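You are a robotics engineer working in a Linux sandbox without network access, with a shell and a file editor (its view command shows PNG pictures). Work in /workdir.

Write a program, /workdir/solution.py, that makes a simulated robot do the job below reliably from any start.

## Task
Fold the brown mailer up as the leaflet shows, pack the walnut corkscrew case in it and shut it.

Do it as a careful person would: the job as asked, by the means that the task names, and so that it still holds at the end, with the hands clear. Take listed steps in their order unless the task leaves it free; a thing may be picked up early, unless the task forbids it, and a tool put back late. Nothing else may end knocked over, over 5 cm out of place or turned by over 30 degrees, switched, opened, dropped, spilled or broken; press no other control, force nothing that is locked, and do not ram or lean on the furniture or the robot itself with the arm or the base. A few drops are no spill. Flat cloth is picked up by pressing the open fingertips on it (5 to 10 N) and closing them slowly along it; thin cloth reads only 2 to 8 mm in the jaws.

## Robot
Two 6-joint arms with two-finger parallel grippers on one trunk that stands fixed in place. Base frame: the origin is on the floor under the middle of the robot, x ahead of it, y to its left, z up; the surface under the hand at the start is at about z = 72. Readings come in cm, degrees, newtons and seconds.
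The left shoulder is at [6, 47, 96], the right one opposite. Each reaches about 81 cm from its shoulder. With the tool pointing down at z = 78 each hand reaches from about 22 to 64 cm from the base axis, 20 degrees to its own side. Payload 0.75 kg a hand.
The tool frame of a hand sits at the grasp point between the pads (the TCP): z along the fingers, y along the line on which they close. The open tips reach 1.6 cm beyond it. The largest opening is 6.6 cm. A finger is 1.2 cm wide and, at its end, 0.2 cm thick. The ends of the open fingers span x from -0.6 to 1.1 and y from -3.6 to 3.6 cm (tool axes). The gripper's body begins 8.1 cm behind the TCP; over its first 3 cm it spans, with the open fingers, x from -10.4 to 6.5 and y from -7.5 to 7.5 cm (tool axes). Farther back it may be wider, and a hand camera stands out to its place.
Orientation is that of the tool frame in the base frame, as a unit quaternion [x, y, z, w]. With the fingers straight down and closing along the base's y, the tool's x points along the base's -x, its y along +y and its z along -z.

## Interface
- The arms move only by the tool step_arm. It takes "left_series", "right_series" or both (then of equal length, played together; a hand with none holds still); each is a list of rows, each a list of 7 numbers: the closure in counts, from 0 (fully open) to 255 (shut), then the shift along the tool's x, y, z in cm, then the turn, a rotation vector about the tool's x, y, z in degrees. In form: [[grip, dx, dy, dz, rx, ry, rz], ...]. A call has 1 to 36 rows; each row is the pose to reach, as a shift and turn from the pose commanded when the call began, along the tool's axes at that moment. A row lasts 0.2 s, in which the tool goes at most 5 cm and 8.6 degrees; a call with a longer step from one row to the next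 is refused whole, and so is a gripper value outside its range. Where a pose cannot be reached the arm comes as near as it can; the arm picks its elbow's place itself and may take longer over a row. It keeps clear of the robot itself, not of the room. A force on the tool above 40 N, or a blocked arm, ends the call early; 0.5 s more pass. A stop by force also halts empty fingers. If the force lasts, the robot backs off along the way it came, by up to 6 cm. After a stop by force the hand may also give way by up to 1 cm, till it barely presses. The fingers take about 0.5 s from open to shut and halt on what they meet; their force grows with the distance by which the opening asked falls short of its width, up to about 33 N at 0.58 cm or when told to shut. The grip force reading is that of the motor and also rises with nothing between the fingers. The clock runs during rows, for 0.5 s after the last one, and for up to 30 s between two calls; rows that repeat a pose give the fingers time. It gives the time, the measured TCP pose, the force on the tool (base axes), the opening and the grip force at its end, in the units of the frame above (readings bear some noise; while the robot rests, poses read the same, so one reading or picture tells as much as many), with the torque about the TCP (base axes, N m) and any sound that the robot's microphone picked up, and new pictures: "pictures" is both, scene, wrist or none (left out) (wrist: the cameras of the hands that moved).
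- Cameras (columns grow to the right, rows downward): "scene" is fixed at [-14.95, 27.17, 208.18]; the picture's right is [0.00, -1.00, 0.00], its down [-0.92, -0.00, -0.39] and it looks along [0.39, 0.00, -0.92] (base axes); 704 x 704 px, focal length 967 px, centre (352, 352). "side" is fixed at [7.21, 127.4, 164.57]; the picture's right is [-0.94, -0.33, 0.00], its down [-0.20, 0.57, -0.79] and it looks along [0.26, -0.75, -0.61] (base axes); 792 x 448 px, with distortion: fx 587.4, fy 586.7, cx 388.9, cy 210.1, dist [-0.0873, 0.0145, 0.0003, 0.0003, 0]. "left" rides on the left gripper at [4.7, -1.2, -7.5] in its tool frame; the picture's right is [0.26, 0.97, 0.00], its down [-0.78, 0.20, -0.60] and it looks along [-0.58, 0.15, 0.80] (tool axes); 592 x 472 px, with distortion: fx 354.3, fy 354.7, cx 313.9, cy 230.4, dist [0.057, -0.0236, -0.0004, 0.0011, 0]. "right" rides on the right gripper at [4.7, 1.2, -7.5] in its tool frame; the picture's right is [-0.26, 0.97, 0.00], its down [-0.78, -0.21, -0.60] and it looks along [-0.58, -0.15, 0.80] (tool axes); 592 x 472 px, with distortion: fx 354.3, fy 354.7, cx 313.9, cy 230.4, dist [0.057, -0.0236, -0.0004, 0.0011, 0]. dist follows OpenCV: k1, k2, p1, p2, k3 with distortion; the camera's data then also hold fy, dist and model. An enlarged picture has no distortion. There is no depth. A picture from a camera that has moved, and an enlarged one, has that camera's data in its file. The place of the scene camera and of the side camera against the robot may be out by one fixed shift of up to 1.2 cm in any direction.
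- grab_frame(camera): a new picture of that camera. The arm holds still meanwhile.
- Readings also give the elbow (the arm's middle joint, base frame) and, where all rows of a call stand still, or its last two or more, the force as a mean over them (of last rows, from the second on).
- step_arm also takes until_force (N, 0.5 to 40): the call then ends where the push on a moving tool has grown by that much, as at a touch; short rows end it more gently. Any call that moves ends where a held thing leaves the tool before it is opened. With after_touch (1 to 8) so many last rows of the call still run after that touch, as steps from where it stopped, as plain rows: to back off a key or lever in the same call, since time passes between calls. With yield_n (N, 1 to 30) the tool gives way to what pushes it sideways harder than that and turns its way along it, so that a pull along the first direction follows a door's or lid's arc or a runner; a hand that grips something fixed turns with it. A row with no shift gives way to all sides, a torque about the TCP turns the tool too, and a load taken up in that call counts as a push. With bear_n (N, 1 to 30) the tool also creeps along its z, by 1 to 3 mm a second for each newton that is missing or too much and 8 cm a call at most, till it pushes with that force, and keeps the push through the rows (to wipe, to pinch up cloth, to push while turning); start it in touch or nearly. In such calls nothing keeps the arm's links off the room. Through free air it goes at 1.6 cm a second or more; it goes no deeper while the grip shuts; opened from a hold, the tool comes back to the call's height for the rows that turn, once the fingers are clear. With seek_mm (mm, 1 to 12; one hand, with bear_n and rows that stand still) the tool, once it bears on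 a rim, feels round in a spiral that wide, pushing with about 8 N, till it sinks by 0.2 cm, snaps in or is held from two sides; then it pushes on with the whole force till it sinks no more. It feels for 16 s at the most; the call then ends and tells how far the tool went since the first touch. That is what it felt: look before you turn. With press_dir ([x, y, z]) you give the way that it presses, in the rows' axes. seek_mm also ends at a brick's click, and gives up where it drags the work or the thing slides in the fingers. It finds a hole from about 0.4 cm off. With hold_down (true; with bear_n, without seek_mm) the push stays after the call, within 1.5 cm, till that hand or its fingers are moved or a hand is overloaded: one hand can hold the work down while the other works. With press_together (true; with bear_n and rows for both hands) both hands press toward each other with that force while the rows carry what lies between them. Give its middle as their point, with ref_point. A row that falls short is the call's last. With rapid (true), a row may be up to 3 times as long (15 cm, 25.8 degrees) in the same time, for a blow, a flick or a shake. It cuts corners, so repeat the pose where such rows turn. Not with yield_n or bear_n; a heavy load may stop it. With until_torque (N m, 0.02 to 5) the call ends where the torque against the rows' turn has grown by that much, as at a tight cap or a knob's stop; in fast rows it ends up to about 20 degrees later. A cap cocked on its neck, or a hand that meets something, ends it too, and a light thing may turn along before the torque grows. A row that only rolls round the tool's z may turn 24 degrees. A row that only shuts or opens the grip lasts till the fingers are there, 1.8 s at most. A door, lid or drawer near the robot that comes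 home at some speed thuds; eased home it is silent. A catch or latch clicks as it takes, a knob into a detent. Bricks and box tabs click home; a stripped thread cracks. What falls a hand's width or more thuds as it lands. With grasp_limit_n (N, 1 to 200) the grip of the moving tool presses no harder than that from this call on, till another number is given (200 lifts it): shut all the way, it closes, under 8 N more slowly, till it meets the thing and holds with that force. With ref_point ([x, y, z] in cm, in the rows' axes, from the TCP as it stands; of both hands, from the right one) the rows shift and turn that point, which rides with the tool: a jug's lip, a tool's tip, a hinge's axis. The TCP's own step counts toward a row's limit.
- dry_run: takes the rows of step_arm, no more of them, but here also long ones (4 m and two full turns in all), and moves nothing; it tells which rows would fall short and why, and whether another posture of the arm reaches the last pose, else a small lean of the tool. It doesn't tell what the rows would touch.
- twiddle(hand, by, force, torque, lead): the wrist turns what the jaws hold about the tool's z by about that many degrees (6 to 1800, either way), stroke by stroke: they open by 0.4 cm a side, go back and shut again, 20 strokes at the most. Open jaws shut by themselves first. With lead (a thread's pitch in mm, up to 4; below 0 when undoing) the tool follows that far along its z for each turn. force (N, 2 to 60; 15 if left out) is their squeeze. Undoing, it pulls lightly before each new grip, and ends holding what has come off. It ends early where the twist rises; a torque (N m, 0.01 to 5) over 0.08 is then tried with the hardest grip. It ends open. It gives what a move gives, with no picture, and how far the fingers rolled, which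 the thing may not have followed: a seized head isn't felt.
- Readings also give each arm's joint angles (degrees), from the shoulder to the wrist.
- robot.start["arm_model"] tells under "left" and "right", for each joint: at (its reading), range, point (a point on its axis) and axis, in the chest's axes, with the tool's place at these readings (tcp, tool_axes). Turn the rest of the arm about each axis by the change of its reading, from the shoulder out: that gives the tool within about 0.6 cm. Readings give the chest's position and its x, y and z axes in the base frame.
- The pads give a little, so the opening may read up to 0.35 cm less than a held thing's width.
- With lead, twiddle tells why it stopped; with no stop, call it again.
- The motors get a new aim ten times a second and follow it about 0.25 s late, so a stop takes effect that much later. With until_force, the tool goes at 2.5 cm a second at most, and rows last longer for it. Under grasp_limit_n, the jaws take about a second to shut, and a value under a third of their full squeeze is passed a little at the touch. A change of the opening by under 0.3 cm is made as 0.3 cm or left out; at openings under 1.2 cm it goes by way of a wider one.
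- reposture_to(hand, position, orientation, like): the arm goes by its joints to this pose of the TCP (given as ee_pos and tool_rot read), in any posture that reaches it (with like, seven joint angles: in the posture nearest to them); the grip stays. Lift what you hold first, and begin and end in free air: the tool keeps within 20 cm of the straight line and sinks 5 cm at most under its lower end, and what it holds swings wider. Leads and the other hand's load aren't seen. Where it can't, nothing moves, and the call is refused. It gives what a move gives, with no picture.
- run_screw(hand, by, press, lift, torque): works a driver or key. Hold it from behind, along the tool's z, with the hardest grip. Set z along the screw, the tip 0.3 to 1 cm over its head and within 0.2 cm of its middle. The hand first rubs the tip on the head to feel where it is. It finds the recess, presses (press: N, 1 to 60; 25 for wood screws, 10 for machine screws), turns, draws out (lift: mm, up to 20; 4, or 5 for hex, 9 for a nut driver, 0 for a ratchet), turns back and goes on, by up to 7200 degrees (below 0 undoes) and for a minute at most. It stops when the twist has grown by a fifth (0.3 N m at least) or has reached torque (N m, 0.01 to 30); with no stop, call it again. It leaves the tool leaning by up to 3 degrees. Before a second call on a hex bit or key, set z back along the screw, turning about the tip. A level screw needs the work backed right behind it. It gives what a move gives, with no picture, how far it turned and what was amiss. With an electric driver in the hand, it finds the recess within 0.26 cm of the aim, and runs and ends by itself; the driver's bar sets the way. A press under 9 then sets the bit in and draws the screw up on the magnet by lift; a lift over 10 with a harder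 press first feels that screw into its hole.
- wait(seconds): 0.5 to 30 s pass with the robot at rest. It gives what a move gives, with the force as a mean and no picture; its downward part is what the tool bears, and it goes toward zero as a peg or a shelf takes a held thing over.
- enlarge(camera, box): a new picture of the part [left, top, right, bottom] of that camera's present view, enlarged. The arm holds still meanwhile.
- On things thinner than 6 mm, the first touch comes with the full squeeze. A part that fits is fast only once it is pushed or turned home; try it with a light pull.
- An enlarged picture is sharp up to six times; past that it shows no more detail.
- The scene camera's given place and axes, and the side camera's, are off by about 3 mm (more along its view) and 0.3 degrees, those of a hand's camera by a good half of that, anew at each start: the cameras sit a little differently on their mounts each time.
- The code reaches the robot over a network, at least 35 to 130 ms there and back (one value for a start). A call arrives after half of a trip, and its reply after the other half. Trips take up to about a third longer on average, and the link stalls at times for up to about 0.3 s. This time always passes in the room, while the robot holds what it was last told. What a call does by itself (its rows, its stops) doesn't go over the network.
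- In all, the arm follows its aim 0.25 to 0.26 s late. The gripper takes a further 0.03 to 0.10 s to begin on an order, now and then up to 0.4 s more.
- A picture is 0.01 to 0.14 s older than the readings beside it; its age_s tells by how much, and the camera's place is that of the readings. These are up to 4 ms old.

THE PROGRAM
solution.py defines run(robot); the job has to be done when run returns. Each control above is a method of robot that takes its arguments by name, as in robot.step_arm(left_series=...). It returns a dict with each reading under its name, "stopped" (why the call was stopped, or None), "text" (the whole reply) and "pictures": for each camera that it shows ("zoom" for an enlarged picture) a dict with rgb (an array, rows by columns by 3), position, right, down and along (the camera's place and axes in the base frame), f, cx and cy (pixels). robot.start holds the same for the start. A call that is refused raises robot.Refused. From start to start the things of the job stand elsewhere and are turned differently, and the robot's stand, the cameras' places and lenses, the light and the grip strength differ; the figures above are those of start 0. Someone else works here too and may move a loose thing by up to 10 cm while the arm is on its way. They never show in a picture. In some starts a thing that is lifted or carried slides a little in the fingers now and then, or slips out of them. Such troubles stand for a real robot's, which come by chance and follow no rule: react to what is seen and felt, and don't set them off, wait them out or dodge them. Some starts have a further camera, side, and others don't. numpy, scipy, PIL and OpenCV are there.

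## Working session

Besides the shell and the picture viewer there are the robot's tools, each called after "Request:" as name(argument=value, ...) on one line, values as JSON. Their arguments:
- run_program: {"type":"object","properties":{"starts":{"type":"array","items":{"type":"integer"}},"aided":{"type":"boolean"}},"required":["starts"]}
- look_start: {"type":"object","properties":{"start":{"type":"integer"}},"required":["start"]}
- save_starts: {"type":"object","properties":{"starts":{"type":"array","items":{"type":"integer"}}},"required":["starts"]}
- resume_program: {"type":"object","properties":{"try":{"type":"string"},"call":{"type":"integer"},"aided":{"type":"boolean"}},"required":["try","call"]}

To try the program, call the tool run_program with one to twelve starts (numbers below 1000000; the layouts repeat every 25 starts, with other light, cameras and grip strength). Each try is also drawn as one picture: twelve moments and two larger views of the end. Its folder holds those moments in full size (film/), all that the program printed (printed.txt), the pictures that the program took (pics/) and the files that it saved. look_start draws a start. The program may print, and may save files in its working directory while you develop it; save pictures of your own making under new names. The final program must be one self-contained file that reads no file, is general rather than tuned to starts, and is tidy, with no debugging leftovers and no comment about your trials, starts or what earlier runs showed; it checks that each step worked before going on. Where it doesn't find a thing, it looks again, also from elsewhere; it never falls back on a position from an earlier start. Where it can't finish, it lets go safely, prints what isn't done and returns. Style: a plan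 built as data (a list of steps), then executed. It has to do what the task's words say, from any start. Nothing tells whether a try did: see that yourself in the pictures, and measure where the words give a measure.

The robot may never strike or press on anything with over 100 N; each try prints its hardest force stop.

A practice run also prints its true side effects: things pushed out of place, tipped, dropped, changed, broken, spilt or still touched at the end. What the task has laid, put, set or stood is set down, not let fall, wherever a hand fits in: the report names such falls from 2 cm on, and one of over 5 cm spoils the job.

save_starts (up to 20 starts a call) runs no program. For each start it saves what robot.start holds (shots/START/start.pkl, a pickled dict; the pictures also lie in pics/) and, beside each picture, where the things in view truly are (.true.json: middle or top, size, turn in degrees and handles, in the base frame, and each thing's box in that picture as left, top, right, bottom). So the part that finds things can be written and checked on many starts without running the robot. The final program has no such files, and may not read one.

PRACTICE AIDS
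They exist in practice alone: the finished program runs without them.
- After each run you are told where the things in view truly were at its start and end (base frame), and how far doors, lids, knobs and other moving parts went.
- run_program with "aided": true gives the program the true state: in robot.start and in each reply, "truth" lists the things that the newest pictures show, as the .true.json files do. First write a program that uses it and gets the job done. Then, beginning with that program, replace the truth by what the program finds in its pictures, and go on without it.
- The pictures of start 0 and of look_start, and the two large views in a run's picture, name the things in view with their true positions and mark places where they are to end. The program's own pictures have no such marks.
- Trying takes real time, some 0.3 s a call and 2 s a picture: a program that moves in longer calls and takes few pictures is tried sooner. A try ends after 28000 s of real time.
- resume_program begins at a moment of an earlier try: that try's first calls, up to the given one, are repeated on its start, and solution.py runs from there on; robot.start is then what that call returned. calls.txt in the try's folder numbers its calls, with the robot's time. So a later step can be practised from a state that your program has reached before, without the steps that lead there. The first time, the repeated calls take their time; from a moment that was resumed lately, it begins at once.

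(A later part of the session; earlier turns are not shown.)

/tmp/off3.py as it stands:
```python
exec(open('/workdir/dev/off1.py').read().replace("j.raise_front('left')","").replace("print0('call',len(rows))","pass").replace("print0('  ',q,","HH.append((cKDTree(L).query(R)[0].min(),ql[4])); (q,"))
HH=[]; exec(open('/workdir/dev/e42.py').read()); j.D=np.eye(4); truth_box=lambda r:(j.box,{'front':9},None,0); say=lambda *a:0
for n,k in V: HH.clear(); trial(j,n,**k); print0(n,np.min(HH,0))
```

```bash
cd /workdir; cat src/g_plan.py; cat src/b_arm.py; cat src/c_room.py
```

```text
# ---------------------------------------------------------------- the plan

Step = namedtuple("Step", "name act done creases tries needed", defaults=((), 4, True))


def make_plan(job):
    """The steps in their order; each tells by what was last seen whether it is done."""
    def fold(name, act, crease, least, *creases, tries=4):
        return Step(name, act, lambda: job.angles[crease] >= least, (crease, *creases), tries)

    def stage(name, place, steps, clear=True):
        """Steps for which the mailer has to stand at a place, led by those that see to it."""
        def unless_over(check):
            return lambda: all(step.done() for step in steps if step.needed) or check()

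        return [Step(f"move the case out of the way of {name}", partial(job.move_case, place),
                     unless_over(lambda: not clear or job.packed or job.case_clear(place)), tries=5),
                Step(f"set the mailer square for {name}", partial(job.bring, place),
                     unless_over(partial(job.stands_at, place)), tries=8)] + steps

    def calibrated(hand, place=None):
        return lambda: hand in job.surveyed and (place is None or apart(job.surveyed[hand], place)[0] < 9)

    lying = flat(37.8, max(4.5, job.edge + 19), -90)
    plan = [Step(f"calibrate the {hand} arm", partial(job.survey, hand), calibrated(hand)) for hand in HANDS]
    plan.append(Step("find the case", job.seek_case, job.case_known))
    plan += stage("the front wall", lying, [
        *[Step(f"calibrate the {hand} arm at the place of work", partial(job.survey, hand), calibrated(hand, lying))
          for hand in HANDS],
        *[Step(f"feel the table with the {hand} hand", partial(job.feel, hand), lambda hand=hand: hand in job.felt)
          for hand in HANDS],
        fold("raise the front wall", partial(job.raise_front, "left"), "front", 76, "left front ear", "right front ear", tries=10)])
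    ears = [fold(f"fold in the {hand} {wall} ear", partial(job.fold_ear, hand, wall), f"{hand} {wall} ear", 74)
            for hand in HANDS for wall in ("back", "front")]
    plan += stage("the back wall", flat(34.3, max(2.3, job.edge + 18.5), -86), [
        fold("lift the lid", partial(job.lift_lid, "left"), "back", 24, "lid"),
        fold("raise the back wall", partial(job.raise_back, "left"), "back", 72, "lid"), ears[0]])
    walls = ears[1:] + [
        Step("set the back wall upright", partial(job.nudge_back, "right"), lambda: job.nudged, ("back", "lid"), needed=False)]
    for hand in HANDS[::-1]:
        walls += [fold(f"raise the {hand} outer wall", partial(job.lift_side, hand), hand + " outer", 32, hand + " top"),
                  Step(f"roll in the {hand} inner wall", partial(job.roll_side, hand), partial(job.locked, hand),
                       (hand + " outer", hand + " top", hand + " inner"))]
    plan += stage("the ears and side walls", flat(38, 2.5, -89), walls)
    plan += stage("packing", flat(38, 2.5, -89), [Step("pack the case", job.pack, lambda: job.packed, tries=6)], clear=False)
    plan += stage("the lid", flat(40, 1.5, -91), [
        *[fold(f"fold the {hand} wing", partial(job.fold_wing, hand), hand + " wing", 86) for hand in HANDS[::-1]],
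        Step("fold the tuck flap", job.fold_tuck, lambda: job.angles["tuck"] >= 36 or job.angles["lid"] >= 66, ("tuck",)),
        fold("close the lid", job.close_lid, "lid", 66, "tuck")])
    return plan + [Step("press the lid home", job.press_lid, lambda: job.pressed and job.angles["lid"] >= 87, ("lid", "tuck"))]


def execute(job, plan):
    """Always do the first step that is not done, and look at what came of it; gives the step that would not work."""
    tried = Counter()
    while True:
        step = next((step for step in plan if (step.needed or tried[step.name] < step.tries) and not step.done()), None)
        if step is None or tried[step.name] >= step.tries:
            return step
        tried[step.name] += 1
        print(step.name)
        try:
            step.act()
            job.park()
        except (Failed, job.rig.robot.Refused) as why:
            print(f"    stopped: {why}")
            job.recover()
        job.look(*step.creases)


def run(robot):
    job = Job(robot)
    try:
        job.rig.swing({hand: parked(hand) for hand in HANDS})
        job.look()
        stuck = execute(job, make_plan(job))
        if stuck:
            raise Failed(f"could not {stuck.name}")
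        print("Done: the case is in the mailer and the mailer is shut.")
    except (Failed, robot.Refused, ArithmeticError, ValueError) as why:
        job.recover()
        print(f"Gave up: {why}. Not done: {'' if job.packed else 'folding the mailer up, packing the case and '}shutting the mailer.")
# ---------------------------------------------------------------- the arms

STIFFNESS = 100 * np.array([70, 300, 260, 20, 40, 15])      # of the joints, in N cm for each radian


class Arm:
    """Kinematics of one arm, with the errors of its readings."""

    load = np.zeros((0, 3))     # points of what the hand carries, in the tool's frame

    def __init__(self, hand, start):
        model = start["arm_model"][hand]
        point = np.array(model["point"]) + start["chest position"]
        self.hand, self.side = hand, SIDE[hand]
        self.shoulder = point[1]
        upper = point[3] - point[1]
        self.upper = np.linalg.norm(upper)
        self.crook = degrees(acos(upper[2] / self.upper)) * np.sign(upper[0]) - model["at"][1]
        self.fore = np.linalg.norm(point[5] - point[3])
        self.tool = np.linalg.norm(np.array(model["tcp"]) + start["chest position"] - point[5])
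        self.range = np.delete(model["range"], 2, 0) + [2.0, -2.0]
        self.offset = np.zeros(6)       # true joint angles less the readings
        self.shift = np.zeros(3)        # true place of the shoulder less the nominal one
        self.mount = np.zeros(6)        # error of the hand camera's mount
        self.take(start)
        self.commanded = self.read.copy()
        self.goal = self.q.copy()       # readings that the last move aimed at
        self.drag = np.zeros(6)         # the way that each joint last moved
        self.lag = np.array([0.11, 0.65, 0.43, 0.16, 0.23, 0.16])   # degrees by which friction holds each joint back
        self.sag = np.array([0, 0.03, -0.04, 0, 0.08, 0])           # degrees by which each rests off its command
        self.opening = OPEN             # the opening last asked for
        self.braced = False             # while the hand holds the work down, its joints are not led anew

    def take(self, reply):
        self.read = pose(reply[self.hand + "_ee_pos"], Rotation.from_quat(reply[self.hand + "_tool_rot"]).as_matrix())
        self.q = np.delete(reply[self.hand + "_joint angles"], 2).astype(float)
        self.gap = reply[self.hand + "_finger_gap"]
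        self.force = np.array(reply[self.hand + "_wrist_force"])

    def links(self, q):
        """Elbow, wrist and tool pose at nominal joint angles."""
        waist = rot_z(self.side * q[0])
        fore = waist @ rot_y(q[1] + q[2])
        R = fore @ rot_z(self.side * q[3]) @ rot_y(q[4]) @ rot_z(self.side * q[5])
        elbow = self.shoulder + self.upper * (waist @ rot_y(q[1] + self.crook))[:, 2]
        wrist = elbow + self.fore * fore[:, 2]
        return elbow, wrist, pose(wrist + self.tool * R[:, 2], R)

    def forward(self, q):
        return self.links(q)[2]

    def true_at(self, q, read=None):
        """Where the tool truly is at these readings."""
        T = pose(self.shift) @ self.forward(q + self.offset)
        return T if read is None else T @ inv(self.forward(q)) @ read

    def true(self):
        return self.true_at(self.q, self.read)

    def loaded(self, T, force):
        """The pose to ask for so that the fingertips, held at T, push with a force."""
        q = self.reach(T)
        tip = apply(T, TIP)
        levers = np.array([apply(self.true_at(q + 0.01 * e), TIP) - tip for e in np.eye(6)]) / radians(0.01)
        return self.true_at(q + np.degrees(levers @ force / STIFFNESS))

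    def lead(self, q):
        """Joint angles to ask for so that the arm comes to rest at q; the shoulder's share grows with the reach."""
        _, wrist, T = self.links(q)
        extra = (np.linalg.norm(((wrist + T[:3, 3]) / 2 - self.shoulder)[:2]) - 35) * np.eye(6)[1]
        return q + (self.lag + 0.0105 * extra) * self.drag - self.sag - 0.028 * extra

    def learn(self):
        """Put the miss at the end of a move through free air down to friction and sag."""
        q = self.solve(self.true())
        if q is not None and abs(self.q[4]) > 12:
            miss = np.clip(q - self.goal, -0.8, 0.8)
            self.sag = self.sag + 0.5 * miss
            self.lag = np.clip(self.lag - 0.08 * miss * self.drag, 0.05, 1.3)

    def joints(self, T):
        """Readings at which the tool is truly at T or stretched towards it, whatever the joints' ranges."""
        w = T[:3, 3] - self.tool * T[:3, 2] - self.shoulder - self.shift
        d = np.clip(np.linalg.norm(w), 12, self.upper + self.fore - 0.1)
        heading, drop = degrees(atan2(w[1], w[0])), degrees(atan2(hypot(w[0], w[1]), w[2]))
        lift = drop - degrees(acos((self.upper ** 2 + d * d - self.fore ** 2) / (2 * self.upper * d))) - self.crook
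        fore = drop + degrees(acos((self.fore ** 2 + d * d - self.upper ** 2) / (2 * self.fore * d)))
        M = (rot_z(heading) @ rot_y(fore)).T @ T[:3, :3]
        return np.array([self.side * heading, lift, fore - lift, self.side * degrees(atan2(M[1, 2], M[0, 2])),
                         degrees(acos(np.clip(M[2, 2], -1, 1))), self.side * degrees(atan2(M[2, 1], -M[2, 0]))]) - self.offset

    def bounds(self):
        """The joints' ranges, short of a straight elbow."""
        low, high = self.range.T.copy()
        low[2] = self.crook + 19 - self.offset[2]
        return low, high

    def solve(self, T):
        """Readings at which the tool is truly at T, or None where it is out of reach."""
        q, (low, high) = self.joints(T), self.bounds()
        return q if np.all(q > low) and np.all(q < high) else None

    def reach(self, T):
        """Readings for a pose; at the end of the arm's range the hand leans a little about its fingertips."""
        def miss(q):
            E = inv(T) @ self.true_at(q)
            return np.r_[100 * (apply(E, TIP) - TIP), rotvec(E[:3, :3])]

        q = self.solve(T)
        if q is None:
            fit = least_squares(miss, np.clip(self.joints(T), *self.bounds()), bounds=self.bounds(), max_nfev=30)
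            q = fit.x
            if np.linalg.norm(fit.fun) > 12:
                raise Failed(f"the {self.hand} hand cannot reach {np.round(T[:3, 3], 1)}")
        return q


class Rig:
    """Both arms."""

    clicks = 0      # how many have been heard

    def __init__(self, robot):
        self.robot = robot
        self.arms = {h: Arm(h, robot.start) for h in HANDS}
        self.reply = robot.start

    def take(self, reply):
        self.reply = reply
        self.clicks += "click" in reply["text"]
        for arm in self.arms.values():
            arm.take(reply)
        return reply

    def swing_path(self, hand, corners):
        """Joint readings, one set a row, along straight lines in joint space."""
        arm = self.arms[hand]
        path = [arm.goal]
        for q in corners:
            start = path[-1]
            fine = [arm.forward(start + s * (q - start)) for s in np.linspace(0, 1, 13)]
            far, turn = 12 * np.max([apart(A, B) for A, B in zip(fine, fine[1:])], 0)
            n = max(2, int(np.ceil(max(far / 4.2, turn / 7.2, np.abs(q - start).max() / 10))))
            path += [start + (q - start) * i / n for i in range(1, n + 1)]
        return path[1:]

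    @staticmethod
    def bridge(start, row):
        """As many rows as it takes to get from poses to a row."""
        n = 1 + int(max(np.max(np.divide(apart(start[h], T), (4.9, 8.4))) for h, (T, _) in row.items()))
        return [{h: (blend(start[h], T, (k + 1) / n), gap) for h, (T, gap) in row.items()} for k in range(n)]

    def rows(self, paths, gaps):
        """For each row and hand the pose to command and the opening; each joint is led by its friction."""
        n = max(len(p) for p in paths.values())
        rows = [{h: (self.arms[h].commanded, self.arms[h].opening) for h in paths}]
        for i in range(n):
            last, row = rows[-1], {}
            for hand, path in paths.items():
                arm, q = self.arms[hand], path[min(i, len(path) - 1)]
                if not arm.braced:
                    arm.drag = np.clip(arm.drag + (q - arm.goal) / 0.15, -1, 1)
                if gaps.get(hand) is not None:
                    arm.opening = float(np.clip(np.broadcast_to(gaps[hand], n)[i], 0, OPEN))
                arm.goal = q
                row[hand] = arm.forward(arm.lead(q)), arm.opening
            rows += self.bridge({h: T for h, (T, _) in last.items()}, row)
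        return rows[1:]

    def play(self, paths, gaps=None, free=False, **options):
        """Play joint paths together; gaps gives the jaws' opening row by row."""
        rows = self.rows(paths, gaps if isinstance(gaps, dict) else dict.fromkeys(paths, gaps))
        while rows:
            series = {}
            for hand in paths:
                arm, part = self.arms[hand], [row[hand] for row in rows[:36]]
                steps = [(inv(arm.commanded) @ T, gap) for T, gap in part]
                series[hand + "_series"] = [[round(255 * (1 - gap / OPEN)), *map(float, T[:3, 3]), *map(float, rotvec(T[:3, :3]))]
                                            for T, gap in steps]
                arm.commanded = part[-1][0]
            self.take(self.robot.step_arm(**series, **options))
            why = self.cut_short()
            if "left the tool" in why and not any(len(self.arms[h].load) for h in paths):
                done = int(re.search(r"row (\d+)", why).group(1))
                for hand in paths:
                    self.arms[hand].commanded = self.arms[hand].read
                rows = self.bridge({h: self.arms[h].read for h in paths}, rows[done - 1]) + rows[done:]
                continue
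            if why:
                for hand in paths:
                    arm = self.arms[hand]
                    arm.goal, arm.commanded, arm.drag = arm.q.copy(), arm.read.copy(), np.zeros(6)
                raise Failed(why)
            rows = rows[36:]
        for hand in paths if free else ():
            self.arms[hand].learn()
        return True

    def move(self, ways, speed=12.0, gaps=None, spin=32.0, **options):
        """Move the hands together along straight lines through true poses; gaps: one opening, or one for each pose."""
        ways = {h: [self.arms[h].true_at(self.arms[h].goal)] + (w if isinstance(w, list) else [w]) for h, w in ways.items()}
        gaps = gaps if isinstance(gaps, dict) else dict.fromkeys(ways, gaps)
        stages = {h: np.r_[self.arms[h].opening, g] for h, g in gaps.items() if np.ndim(g)}
        paths, openings = {h: [self.arms[h].goal] for h in ways}, {h: [] for h in stages}
        for k in range(1, len(ways[min(ways)])):
            far, turn = np.max([apart(w[k - 1], w[k]) for w in ways.values()], 0)
            shut = max([abs(s[k] - s[k - 1]) for s in stages.values()], default=0)
            n = max(1, int(np.ceil(max(far / speed, turn / spin, shut / speed) / 0.2 - 0.05)))
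            for hand, way in ways.items():
                for i in range(1, n + 1):
                    paths[hand].append(self.arms[hand].reach(blend(way[k - 1], way[k], i / n)))
            for hand, s in stages.items():
                openings[hand] += list(np.linspace(s[k - 1], s[k], n + 1)[1:])
        return self.play({h: p[1:] for h, p in paths.items()}, {**gaps, **openings}, **options)

    def swing(self, goals, gap=None):
        """Move the hands through free air to true poses."""
        return self.play({h: self.swing_path(h, [self.arms[h].reach(T)]) for h, T in goals.items()}, gap, free=True)

    def rest(self, hands, rows=1, gap=None, **options):
        return self.play({h: [self.arms[h].goal] * rows for h in hands}, gap, **options)

    def withdraw(self, hand, back):
        """From wherever a hand has been stopped, open it a little and draw it up, and back by a share of that."""
        arm = self.arms[hand]
        grip, up = round(255 * (1 - min(arm.gap + 1.5, OPEN) / OPEN)), arm.commanded[2, :3]
        relief = inv(arm.commanded) @ arm.read
        rows = [[grip, *map(float, relief[:3, 3] + s * (up - [0, 0, back])), 0, 0, 0] for s in (0, 0, 0, 0.3, 0.7, 1.5, 2.5, 3.5, 4.5)]
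        self.take(self.robot.step_arm(**{hand + "_series": rows}, grasp_limit_n=200))
        arm.commanded = arm.read.copy() if self.cut_short() else arm.commanded @ pose(rows[-1][1:4])
        arm.goal, arm.drag, arm.opening = arm.q.copy(), np.zeros(6), OPEN * (1 - grip / 255)
        return not self.cut_short()

    def cut_short(self):
        return self.reply["stopped"] or ("a pose was out of reach" if "out of reach" in self.reply["text"] else "")

    def settle(self, hand):
        """Make the robot's commanded pose that of the last move again."""
        arm = self.arms[hand]
        turn = Rotation.from_matrix(arm.commanded[:3, :3]).as_quat()
        self.take(self.robot.reposture_to(hand=hand, position=arm.commanded[:3, 3].tolist(), orientation=turn.tolist(),
                                          like=np.insert(arm.goal, 2, 0).tolist()))


# ---------------------------------------------------------------- ways through free air

def block(low, high, step=1.3):
    """Points on the faces of a box."""
    grid = np.stack(np.meshgrid(*[np.linspace(a, b, max(2, int((b - a) / step) + 2)) for a, b in zip(low, high)]), -1)
    grid = grid.reshape(-1, 3)
    return grid[((grid == low) | (grid == high)).any(1)]


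def sheet(outline, step=0.7):
    """Points all over a panel."""
    corners = np.float32(outline)
    grid = np.stack(np.meshgrid(*[np.arange(a, b, step) for a, b in zip(corners.min(0), corners.max(0))]), -1).reshape(-1, 2)
    inner = [p for p in grid if cv2.pointPolygonTest(corners, tuple(map(float, p)), False) > 0]
    rim = [a + (b - a) * s for a, b in zip(corners, np.roll(corners, -1, 0))
           for s in np.arange(0, 1, step / np.linalg.norm(b - a))]
    return np.c_[np.array(inner + rim), np.full(len(inner + rim), CARD / 2)]


SHEETS = {name: sheet(panel[3]) for name, panel in PANELS.items()}
GRIPPER = np.vstack([block((-3, -7.5, -11), (3.5, 7.5, -8.1)), block((-4, -4, -24), (4, 4, -11), 2.5),
                     block((-11.5, -2.8, -14), (-3, 2.8, -8.5), 1.8), block((3, -3, -10), (6.5, 3, -6.5), 1.8)])
FINGER = np.array([(0.25 + x * min(0.55 + 0.26 * d, 2.5), y * min(0.2 + 0.36 * d, 2.8), 1.6 - d)
                   for d in np.arange(0, 9.7, 0.8) for x in (-1, 0, 1) for y in (0, 1)])


CASE_POINTS = block((-6.25, -2.4, 0), (6.25, 2.4, 2.8), 1.0)


def hand_points(gap):
    finger = FINGER + (0, gap / 2, 0)
    return np.vstack([GRIPPER, finger, finger * (1, -1, 1)])


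def card_points(angles):
    poses = panel_poses(angles)
    return np.vstack([apply(poses[name], points) for name, points in SHEETS.items()])


def find_route(arm, goal, gap, obstacles, room=2.0):
    """Joint readings of the corners of a short way to a goal that keeps the hand clear of obstacles, table and trunk."""
    shape, tree = np.vstack([hand_points(gap), arm.load]), cKDTree(obstacles)

    def clearance(q):
        P = apply(arm.true_at(q), shape)
        trunk = np.hypot(np.maximum(P[:, 0] - 16.5, 0), np.maximum(P[:, 2] - 89.5, 0))
        return min(tree.query(P, distance_upper_bound=room)[0].min(), P[:, 2].min() - TABLE, trunk.min(), room)

    def length(a, b):
        far, turn = apart(places[a], places[b])
        return far + 0.3 * max(turn, 0.7 * np.abs(nodes[a] - nodes[b]).max())

    def margin(a, b):
        if (a, b) not in margins:
            steps = np.linspace(0, 1, int(length(a, b) / 1.3) + 3)[1:-1 if b == 1 else None]
            margins[a, b] = 0.0
            for s in steps:
                wanted = min(room, (ends[0] + 0.15 * s * length(a, b)) if a == 0 else room,
                             (ends[1] + 0.15 * (1 - s) * length(a, b)) if b == 1 else room)
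                margins[a, b] = min(margins[a, b], clearance(nodes[a] + s * (nodes[b] - nodes[a])) - wanted)
        return margins[a, b]

    nodes, margins = [arm.goal, goal], {}
    ends, places = [clearance(q) - 0.1 for q in nodes], [arm.true_at(q) for q in nodes]
    if margin(0, 1) == 0:
        return [goal]
    groups = [[], [], []]
    for group, T in zip(groups, (places[0], arm.true_at((arm.goal + goal) / 2), places[1])):
        for shift in [(x, -arm.side * y, z) for x in (0, -5, 5) for y in (0, 6, 14) for z in (0, 5, 11, 18)]:
            q = arm.solve(pose(shift) @ T)
            if q is not None and q[4] > 10 and clearance(q) == room:
                group.append(len(nodes))
                nodes.append(q)
                places.append(pose(shift) @ T)
    routes = [(0, k, 1) for k in range(2, len(nodes))] + [(0, a, b, 1) for a in groups[0] for b in groups[2]] + [(0, 1)]
    routes.sort(key=lambda r: sum(length(a, b) + 2 for a, b in zip(r, r[1:])))
    best, least = (0, 1), margin(0, 1)
    for route in routes:
        legs = sorted(zip(route, route[1:]), key=lambda leg: (leg not in margins, min(leg)))
        if all(margin(*leg) > least for leg in legs):
            best, least = route, min(margin(*leg) for leg in legs)
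        if least == 0 or len(margins) > 250:
            break
    return [nodes[k] for k in best[1:]]
```

View /workdir/runs/086_start104/film/09_1001s.png

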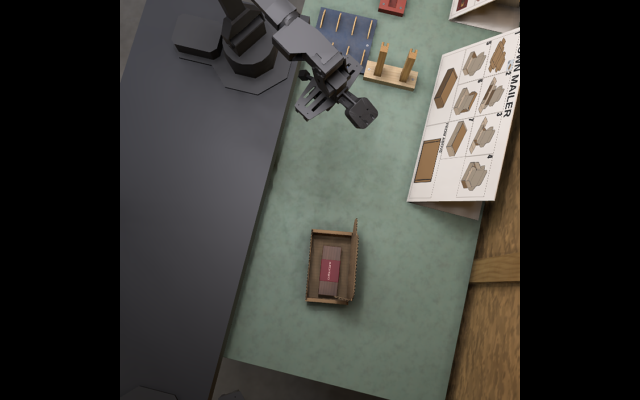

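```bash
cd /workdir; sed -n 408,432p runs/086_start104/calls.txt | cut -c1-260; cat dev/off2.py; cat dev/off3.py; cat dev/devlib.py
```

```text
408 962.0 s step_arm
409 962.2 s grab_frame
410 962.4 s enlarge
411 968.4 s wait
412 972.7 s step_arm
413 974.1 s step_arm
414 975.6 s step_arm
415 976.8 s step_arm
416 979.1 s step_arm
417 980.6 s step_arm
418 984.7 s step_arm
419 987.9 s wait
420 991.1 s step_arm
421 993.1 s step_arm
422 996.1 s step_arm
423 1000.4 s step_arm
424 1000.5 s grab_frame
425 1000.8 s enlarge
426 1007.2 s step_arm
427 1007.4 s grab_frame
428 1007.6 s enlarge
429 1011.8 s step_arm
430 1013.0 s wait
431 1017.9 s step_arm
432 1019.2 s step_arm
"""offline: friction force along the rows of a step. usage: off2.py RUN CALL 'j.fold_ear("left","back")' hand [calls]"""
import sys,pickle,glob,types,os
os.chdir('/tmp')
exec(''.join(open(f).read() for f in sorted(glob.glob('/workdir/src/[a-y]_*.py')))+open('/workdir/dev/devlib.py').read())
class Fake:
    Refused=ZeroDivisionError; start=pickle.load(open('/workdir/shots/13/start.pkl','rb'))
j=load_job(sys.argv[1],int(sys.argv[2]),Fake(),Job0); N=[int(sys.argv[2])]
def jac(a,q):
    T=a.forward(q); return np.array([np.r_[(E[:3,3]-T[:3,3])/100,np.radians(rotvec(E[:3,:3]@T[:3,:3].T))] for E in (a.forward(q+.01*e) for e in np.eye(6))]).T/radians(.01)
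def fric(a,q,s): return np.linalg.solve(jac(a,q).T,np.radians(a.lag)*STIFFNESS/100*s)[:3]
import itertools; SG=np.array(list(itertools.product((-1,1),repeat=6)))
def play(rig,paths,gaps=None,free=False,**o):
    N[0]+=1; h=sys.argv[4]; a=rig.arms[h]; q0=a.goal.copy()
    rows=rig.rows(paths,gaps if isinstance(gaps,dict) else dict.fromkeys(paths,gaps))
    if h in paths and (len(sys.argv)<6 or str(N[0]) in sys.argv[5].split(',')):
        print0('call',N[0],len(rows))
        for k,q in enumerate(paths[h]):
            if k%int(os.environ.get('S',1))==0:
                Ji=np.linalg.inv(jac(a,q).T)[:3]; tau=np.radians(a.lag)*STIFFNESS/100; T=a.true_at(q); el,wr,_=a.links(q)
                print0('  ',k+1,q.round(0),'F',np.linalg.norm(Ji@(tau*np.sign(q-q0))).round(),'worst',np.linalg.norm((SG*tau)@Ji.T,axis=1).max().round(),'tip',apply(T,TIP).round(1),'wrist',wr.round(0),'low',(apply(T,GRIPPER)[:,2].min()-72).round(1))
            q0=q
    for h in paths:
        a=rig.arms[h]; a.commanded=rows[-1][h][0]; a.q=a.goal.copy(); a.read=a.forward(a.q); a.gap=max(a.opening,.2)
Rig.play=play; j.dwell=lambda s:0; j.check_hooked=lambda *a:0
eval(sys.argv[3])
"""offline: clearance to the worst leaflets. usage: off3.py RUN CALL code"""
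import sys,pickle,glob,types,os
os.chdir('/tmp')
exec(''.join(open(f).read() for f in sorted(glob.glob('/workdir/src/[a-y]_*.py')))+open('/workdir/dev/devlib.py').read())
class Fake:
    Refused=ZeroDivisionError; start=pickle.load(open('/workdir/shots/13/start.pkl','rb'))
j=load_job(sys.argv[1],int(sys.argv[2]),Fake(),Job0); N=[0]
P=np.array([(x,-9.65+.553*z+d,z) for x in np.arange(-21,21.1,.5) for z in np.arange(0,26.6,.5) for d in ((0,) if x<20.9 else np.arange(0,19.3-.728*z,.5))])
LEAF=cKDTree(np.vstack([apply(flat(*p),P) for p in ((61.2,40.2,-90),(60.5,43.2,-86))]))
LP=[inv(flat(*p)) for p in ((61.2,40.2,-90),(60.5,43.2,-86))]
def sd(Q):
    d=LEAF.query(Q)[0]
    for I in LP:
        q=apply(I,Q); s=np.max([np.abs(q[:,0])-21,q[:,2]-26.5,(-9.65+.553*q[:,2]-q[:,1])/1.143,q[:,1]-9.65],0); d=np.where(s<0,np.minimum(d,s),d)
    return d
def at(x,y,yaw): j.box=flat(x,y,yaw)
def play(rig,paths,gaps=None,free=False,**o):
    N[0]+=1; h='left'; a=rig.arms[h]
    rows=rig.rows(paths,gaps if isinstance(gaps,dict) else dict.fromkeys(paths,gaps))
    if h in paths:
        H=hand_points(a.opening); D=np.array([sd(apply(a.true_at(q),H)) for q in paths[h]]); k,i=np.unravel_index(D.argmin(),D.shape); T=a.true_at(paths[h][k])
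        W['leaf']=min(W.get('leaf',99),D.min()); W['q5']=min(W.get('q5',99),min(q[4] for q in paths[h]) if not free else 99); W['elbow']=min(W.get('elbow',199),min(q[2]-a.bounds()[0][2] for q in paths[h]))
        if D.min()<float(os.environ.get('D',0)): print0('call',N[0],'free' if free else '',f'row {k+1}/{len(D)} d={D.min():.1f} last={D[-1].min():.1f}','tool pt',H[i].round(),'world',apply(T,H[i]).round(),'tip',apply(T,TIP).round())
    for h in paths:
        a=rig.arms[h]; o=rig.arms[other(h)]; H=hand_points(a.opening); O=cKDTree(apply(o.true(),hand_points(o.gap))); C=cKDTree(apply(j.box,card_points(j.angles)))
        for q in paths[h]:
            P=apply(a.true_at(q),H); B=P[:len(GRIPPER)]
            for k,v in (('hh',O.query(P)[0].min()),('plat',np.hypot(np.maximum(P[:,0]-14,0),np.maximum(P[:,2]-87,0)).min()),('card'+h[0],C.query(B)[0].min()),('table',B[:,2].min()-72),('q6'+h[0],175-abs(q[5]))): W[k]=min(W.get(k,999),v)
    for h in paths:
        a=rig.arms[h]; a.commanded=rows[-1][h][0]; a.q=a.goal.copy(); a.read=a.forward(a.q); a.gap=max(a.opening,.2)
Rig.play=play; j.dwell=lambda s:0; j.check_hooked=lambda *a:0
W={}; reach0=Arm.reach
def reach(a,T):
    q=reach0(a,T); W['miss'+a.hand[0]]=max(W.get('miss'+a.hand[0],0),apart(a.true_at(q),T)[1]); return q
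Arm.reach=reach
for c in sys.argv[3:]:
    N[0]=0; W.clear()
    try: exec(c); j.park()
    except Failed as e: print0(e); j.holder=None
    print0('>>',c,' '.join(f'{k}={v:.1f}' for k,v in W.items()))
import pickle, time, os
np.set_printoptions(precision=2, suppress=True, linewidth=200)
def say(*a):
    open('log.txt','a').write(' '.join(str(x) for x in a)+'\n')
TNAMES={'front wall':'front','back wall':'back','lid':'lid','tuck flap':'tuck'}
for h in HANDS:
    for a,b in (('front ear','front ear'),('back ear','back ear'),('outer wall','outer'),('wall top','top'),('inner wall','inner'),('lid wing','wing')): TNAMES[f'{h} {a}']=f'{h} {b}'
SHORT={n:(''.join(w[0] for w in n.split()) if ' ' in n else {'front':'F','back':'B'}.get(n,n)) for n in TNAMES.values()}
def truth_box(reply):
    T={t['name']:t for t in reply.get('truth') or []}
    ang={TNAMES[k[13:]]:t['now'] for k,t in T.items() if k[13:] in TNAMES}
    case=[(t['centre'],t['yaw'],t.get('tilt')) for k,t in T.items() if 'walnut' in k]
    m=T.get('brown mailer'); return (flat(*m['centre'][:2],m['yaw']) if m else None),ang,(case[0] if case else None),(m or {}).get('tilt')
def show(ang,old={}): return ' '.join(f'{SHORT[k]}={v:.0f}' for k,v in sorted(ang.items()) if k in SHORT and abs(v-old.get(k,0))>2.5)
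def where(B): return f'@{B[0,3]:.1f},{B[1,3]:.1f} {yaw_of(B):.0f}' if B is not None else ''
def wsnap(rig,h,name,off,half=70):
    sg=-SIDE[h]
    right=np.array([.26*sg,.97,0]); down=np.array([-.78,.2*sg,-.6]); along=np.array([-.58,.15*sg,.8]); d=np.array(off)-[4.7,-1.2*sg,-7.5]
    u=354*(d@right)/(d@along)+314; v=354*(d@down)/(d@along)+230
    u=np.clip(u,half*1.25,592-half*1.25); v=np.clip(v,half,472-half)
    r=rig.robot.enlarge(camera=h,box=[int(u-half*1.25),int(v-half),int(u+half*1.25),int(v+half)])
    cv2.imwrite(f'{name}_w.png',r['pictures']['zoom']['rgb'][:,:,::-1]); return r
class Counted:
    """counts the calls and remembers the last pictures' replies"""
    def __init__(s,robot,n=0): s.robot=robot; s.start=robot.start; s.Refused=robot.Refused; s.n=n; s.last={}; s._h=[]
    def __getattr__(s,name):
        def call(**k):
            s.n+=1; r=getattr(s.robot,name)(**k); s.last[name]=r; s.hist=getattr(s,'_h',[])
            if name in('grab_frame','enlarge'): s.last[name,k['camera']]=r
            s.hist.append(truth_box(r)[1]); del s.hist[:-30]
            odd=[l for l in r.get('text','').split('\n') if l.strip() and not l.startswith(('time:','left_','right_','chest ','left joints','right joints','truth','stops so far'))]
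            if odd and name not in('grab_frame','enlarge') and 'pictures' not in k: say('      TXT',' | '.join(odd)[:220])
            return r
        return call
def packpic(p): return {**{k:v for k,v in p.items() if k!='rgb'},'png':cv2.imencode('.png',np.asarray(p['rgb']))[1]}
class Logged(Job):
    """the real job; the truth, where there is one, is only written to the log"""
    D=np.eye(4); n=0; tseen={}; pics={}; marks=True; forces=False; step=''; said={}
    def __init__(self,robot): Job0.__init__(self,Counted(robot)); self.scene0=robot.start['pictures']['scene']
    def go(self,hands,way,*a,**k): self.aimed=way[-1] if isinstance(way,list) else way; return Job0.go(self,hands,way,*a,**k)
    def stroke(self,hand,way,*a,**k): self.aimed=way[-1][0]; return Job0.stroke(self,hand,way,*a,**k)
    def note(self,tag,hands=('right',),y=0):
        out=[]; f=lambda v:'('+' '.join(f'{x:.1f}' for x in v)+')'
        for hand in hands:
            a=self.rig.arms[hand]; T=inv(self.box)@a.true(); G=inv(self.box)@(self.world(hand,self.aimed) if hasattr(self,'aimed') and tag not in('off','rubbed','tilted','dragged','took','set','pulled') else a.true_at(a.goal))
            if tag!='off': out.append(f"{hand[0].upper()}{f(apply(T,TIP)-apply(G,TIP))} g{a.gap:.1f} "+(f"{(self.box[:3,:3].T@a.force).round().astype(int)}" if self.forces else f"F{np.linalg.norm(a.force):.0f}"))
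        H=self.holder
        if H and H[0] not in hands:
            a=self.rig.arms[H[0]]; out.append(f"H{f(self.box[:3,:3].T@(apply(a.true(),TIP)-apply(H[1],TIP)))}"+(f"{(self.box[:3,:3].T@a.force).round().astype(int)}" if self.forces else f"F{np.linalg.norm(a.force):.0f}"))
        B,ang,case,tilt=truth_box(self.rig.reply)
        say('   ',tag,*out,show(ang,self.tseen),where(B),f't{tilt}' if tilt else '')
        if tag in self.pics: self.n+=1; wsnap(self.rig,hands[0],f'{self.n:02d}{tag}',self.pics[tag],45)
    def begin(self,name):
        self.step=name; self.rig.take(self.rig.robot.wait(seconds=0.5)) if self.marks else 0
        say(f"# {name}  t={self.rig.reply['time']:.0f} call={self.rig.robot.n} wall={time.time()-T0:.0f}")
        if self.marks:
            d={k:v for k,v in self.__dict__.items() if k not in('rig','eyes')}
            pickle.dump((d,{h:a.__dict__ for h,a in self.rig.arms.items()},self.rig.clicks,{'camera':self.eyes.camera},self.scene0),open(f's{self.rig.robot.n}.pkl','wb'))
    def recover(self):
        import traceback; say('   FAIL',traceback.format_exc().strip().split('\n')[-1][:200]); Job0.recover(self)
    always=False
    def doubts(self,angles,creases): self.first=dict(angles); return Job0.doubts(self,angles,creases) or (creases[::-1] if self.always else [])
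    def check_case(self,within):
        case=self.case; E=self.eyes.from_hand('right',case[:3,3]); spots=np.mgrid[-5:5.1:0.25,-5:5.1:0.25,2.8:3].reshape(3,-1).T; uv=E.view.project(apply(case,spots))
        red=spots[E.view.inside(uv)&(E.view.at(E.tone,uv)>RED),:2]; say('    band',len(red)/16,red.mean(0) if len(red) else '')
        pickle.dump((packpic(self.rig.robot.last['grab_frame']['pictures']['right']),E.view.pose,case),open(f'wrist{self.rig.robot.n:03d}.pkl','wb'))
        Job0.check_case(self,within)
    def observe(self,creases):
        R=self.rig.robot; before=(self.box,dict(self.angles),self.case); seen=dict(self.seen); t=time.time(); err=None
        for h in HANDS: R.last.pop(('enlarge',h),0)
        self.first=None; grab=self.eyes.grab; poses={}
        def grabbed(camera='scene'): v=grab(camera); poses[camera]=v.pose; return v
        self.eyes.grab=grabbed
        try: Job0.observe(self,creases)
        except Failed as e: err=e
        del self.eyes.grab
        full=R.last['grab_frame','scene']; zoom=R.last.get(('enlarge','scene'),full)
        side={h:(packpic(R.last['grab_frame',h]['pictures'][h]),packpic(R.last['enlarge',h]['pictures']['zoom']),poses[h]) for h in HANDS if ('enlarge',h) in R.last}
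        B,ang,case,tilt=truth_box(full); B2,ang2,case2,_=truth_box(zoom); ang={**truth_box(self.rig.reply)[1],**ang2,**ang}; B=B if B is not None else B2; case=case or case2
        self.tseen={**self.tseen,**ang}
        if B is not None and max(self.angles.values())<5 and self.box is not None: self.D=pose(self.box[:3,3]-B[:3,3])
        pickle.dump(dict(step=self.step,creases=creases,before=before,seen=seen,after=(self.box,dict(self.angles),self.case),full=packpic(full['pictures']['scene']),zoom=packpic(list(zoom['pictures'].values())[0]),
                         box=B,D=self.D,angles=self.tseen,shown=list(ang),case=case,tilt=tilt,camera=self.eyes.camera,edge=self.edge,side=side,first=self.first),open(f'look{R.n:03d}.pkl','wb'))
        if err: say('    => LOOK FAILED',err); raise err
        off=''
        if B is not None:
            E=inv(self.D@B)@self.box; e=np.r_[E[:2,3],yaw_of(E)]
            off=' '.join(f'{SHORT[k]}!{v:.0f}' for k,v in ang.items() if abs(v-self.angles[k])>7)+(f' POSE!{e}' if np.any(np.abs(e)>(.3,.3,1.5)) else '')
            if case and self.case is not None and np.linalg.norm((self.D@flat(*case[0][:2],0)-self.case)[:2,3])>.5: off+=f' CASE!{case}'
        if side and show(self.first,self.angles) and max(abs(v-self.angles[k]) for k,v in self.first.items())>7: off+=' (scene: '+show(self.first,self.angles)+')'
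        say('    =>',show(self.angles,seen),where(self.box),off,'packed' if self.packed and before[2] is None and 'case' in self.step else '',
            'case'+where(self.case) if self.case is not None and (before[2] is None or apart(before[2],self.case)[0]>.5) else '',f'tilt{tilt}' if tilt else '')
Job0,Job,make_plan0=Job,Logged,make_plan
def make_plan(job):
    def wrapped(step):
        def act(): job.begin(step.name); step.act()
        return step._replace(act=act)
    return [wrapped(s) for s in make_plan0(job)]
T0=time.time(); run0=run; print0=print
def print(*a):
    print0(*a) if not a[0].startswith(('calibrate','feel','set the','raise','lift','fold','roll','move','pack','close','press','find')) else 0
    if a[0].startswith(('Done','Gave')): say('END',a[0],f'wall={time.time()-T0:.0f}')
def load_job(run,call,robot,cls=Logged):
    d,arms,clicks,e,scene=pickle.load(open(f'/workdir/runs/{run}/s{call}.pkl','rb'))
    for h,v in list(arms.items()): arms[h]=Arm.__new__(Arm); arms[h].__dict__.update(v)
    j=cls.__new__(cls); j.__dict__.update(d); j.rig=Rig.__new__(Rig); R=Counted(robot,call); j.rig.__dict__.update(robot=R,arms=arms,clicks=clicks,reply=robot.start)
    j.eyes=Eyes.__new__(Eyes); j.eyes.__dict__.update(e,rig=j.rig,robot=R,sights={h:[] for h in HANDS}); return j
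def finish(j):
    left=execute(j,make_plan(j)); say('LEFT',left and left.name,f"t={j.rig.reply['time']:.0f} wall={time.time()-T0:.0f}"); j.recover() if j.holder else 0
```

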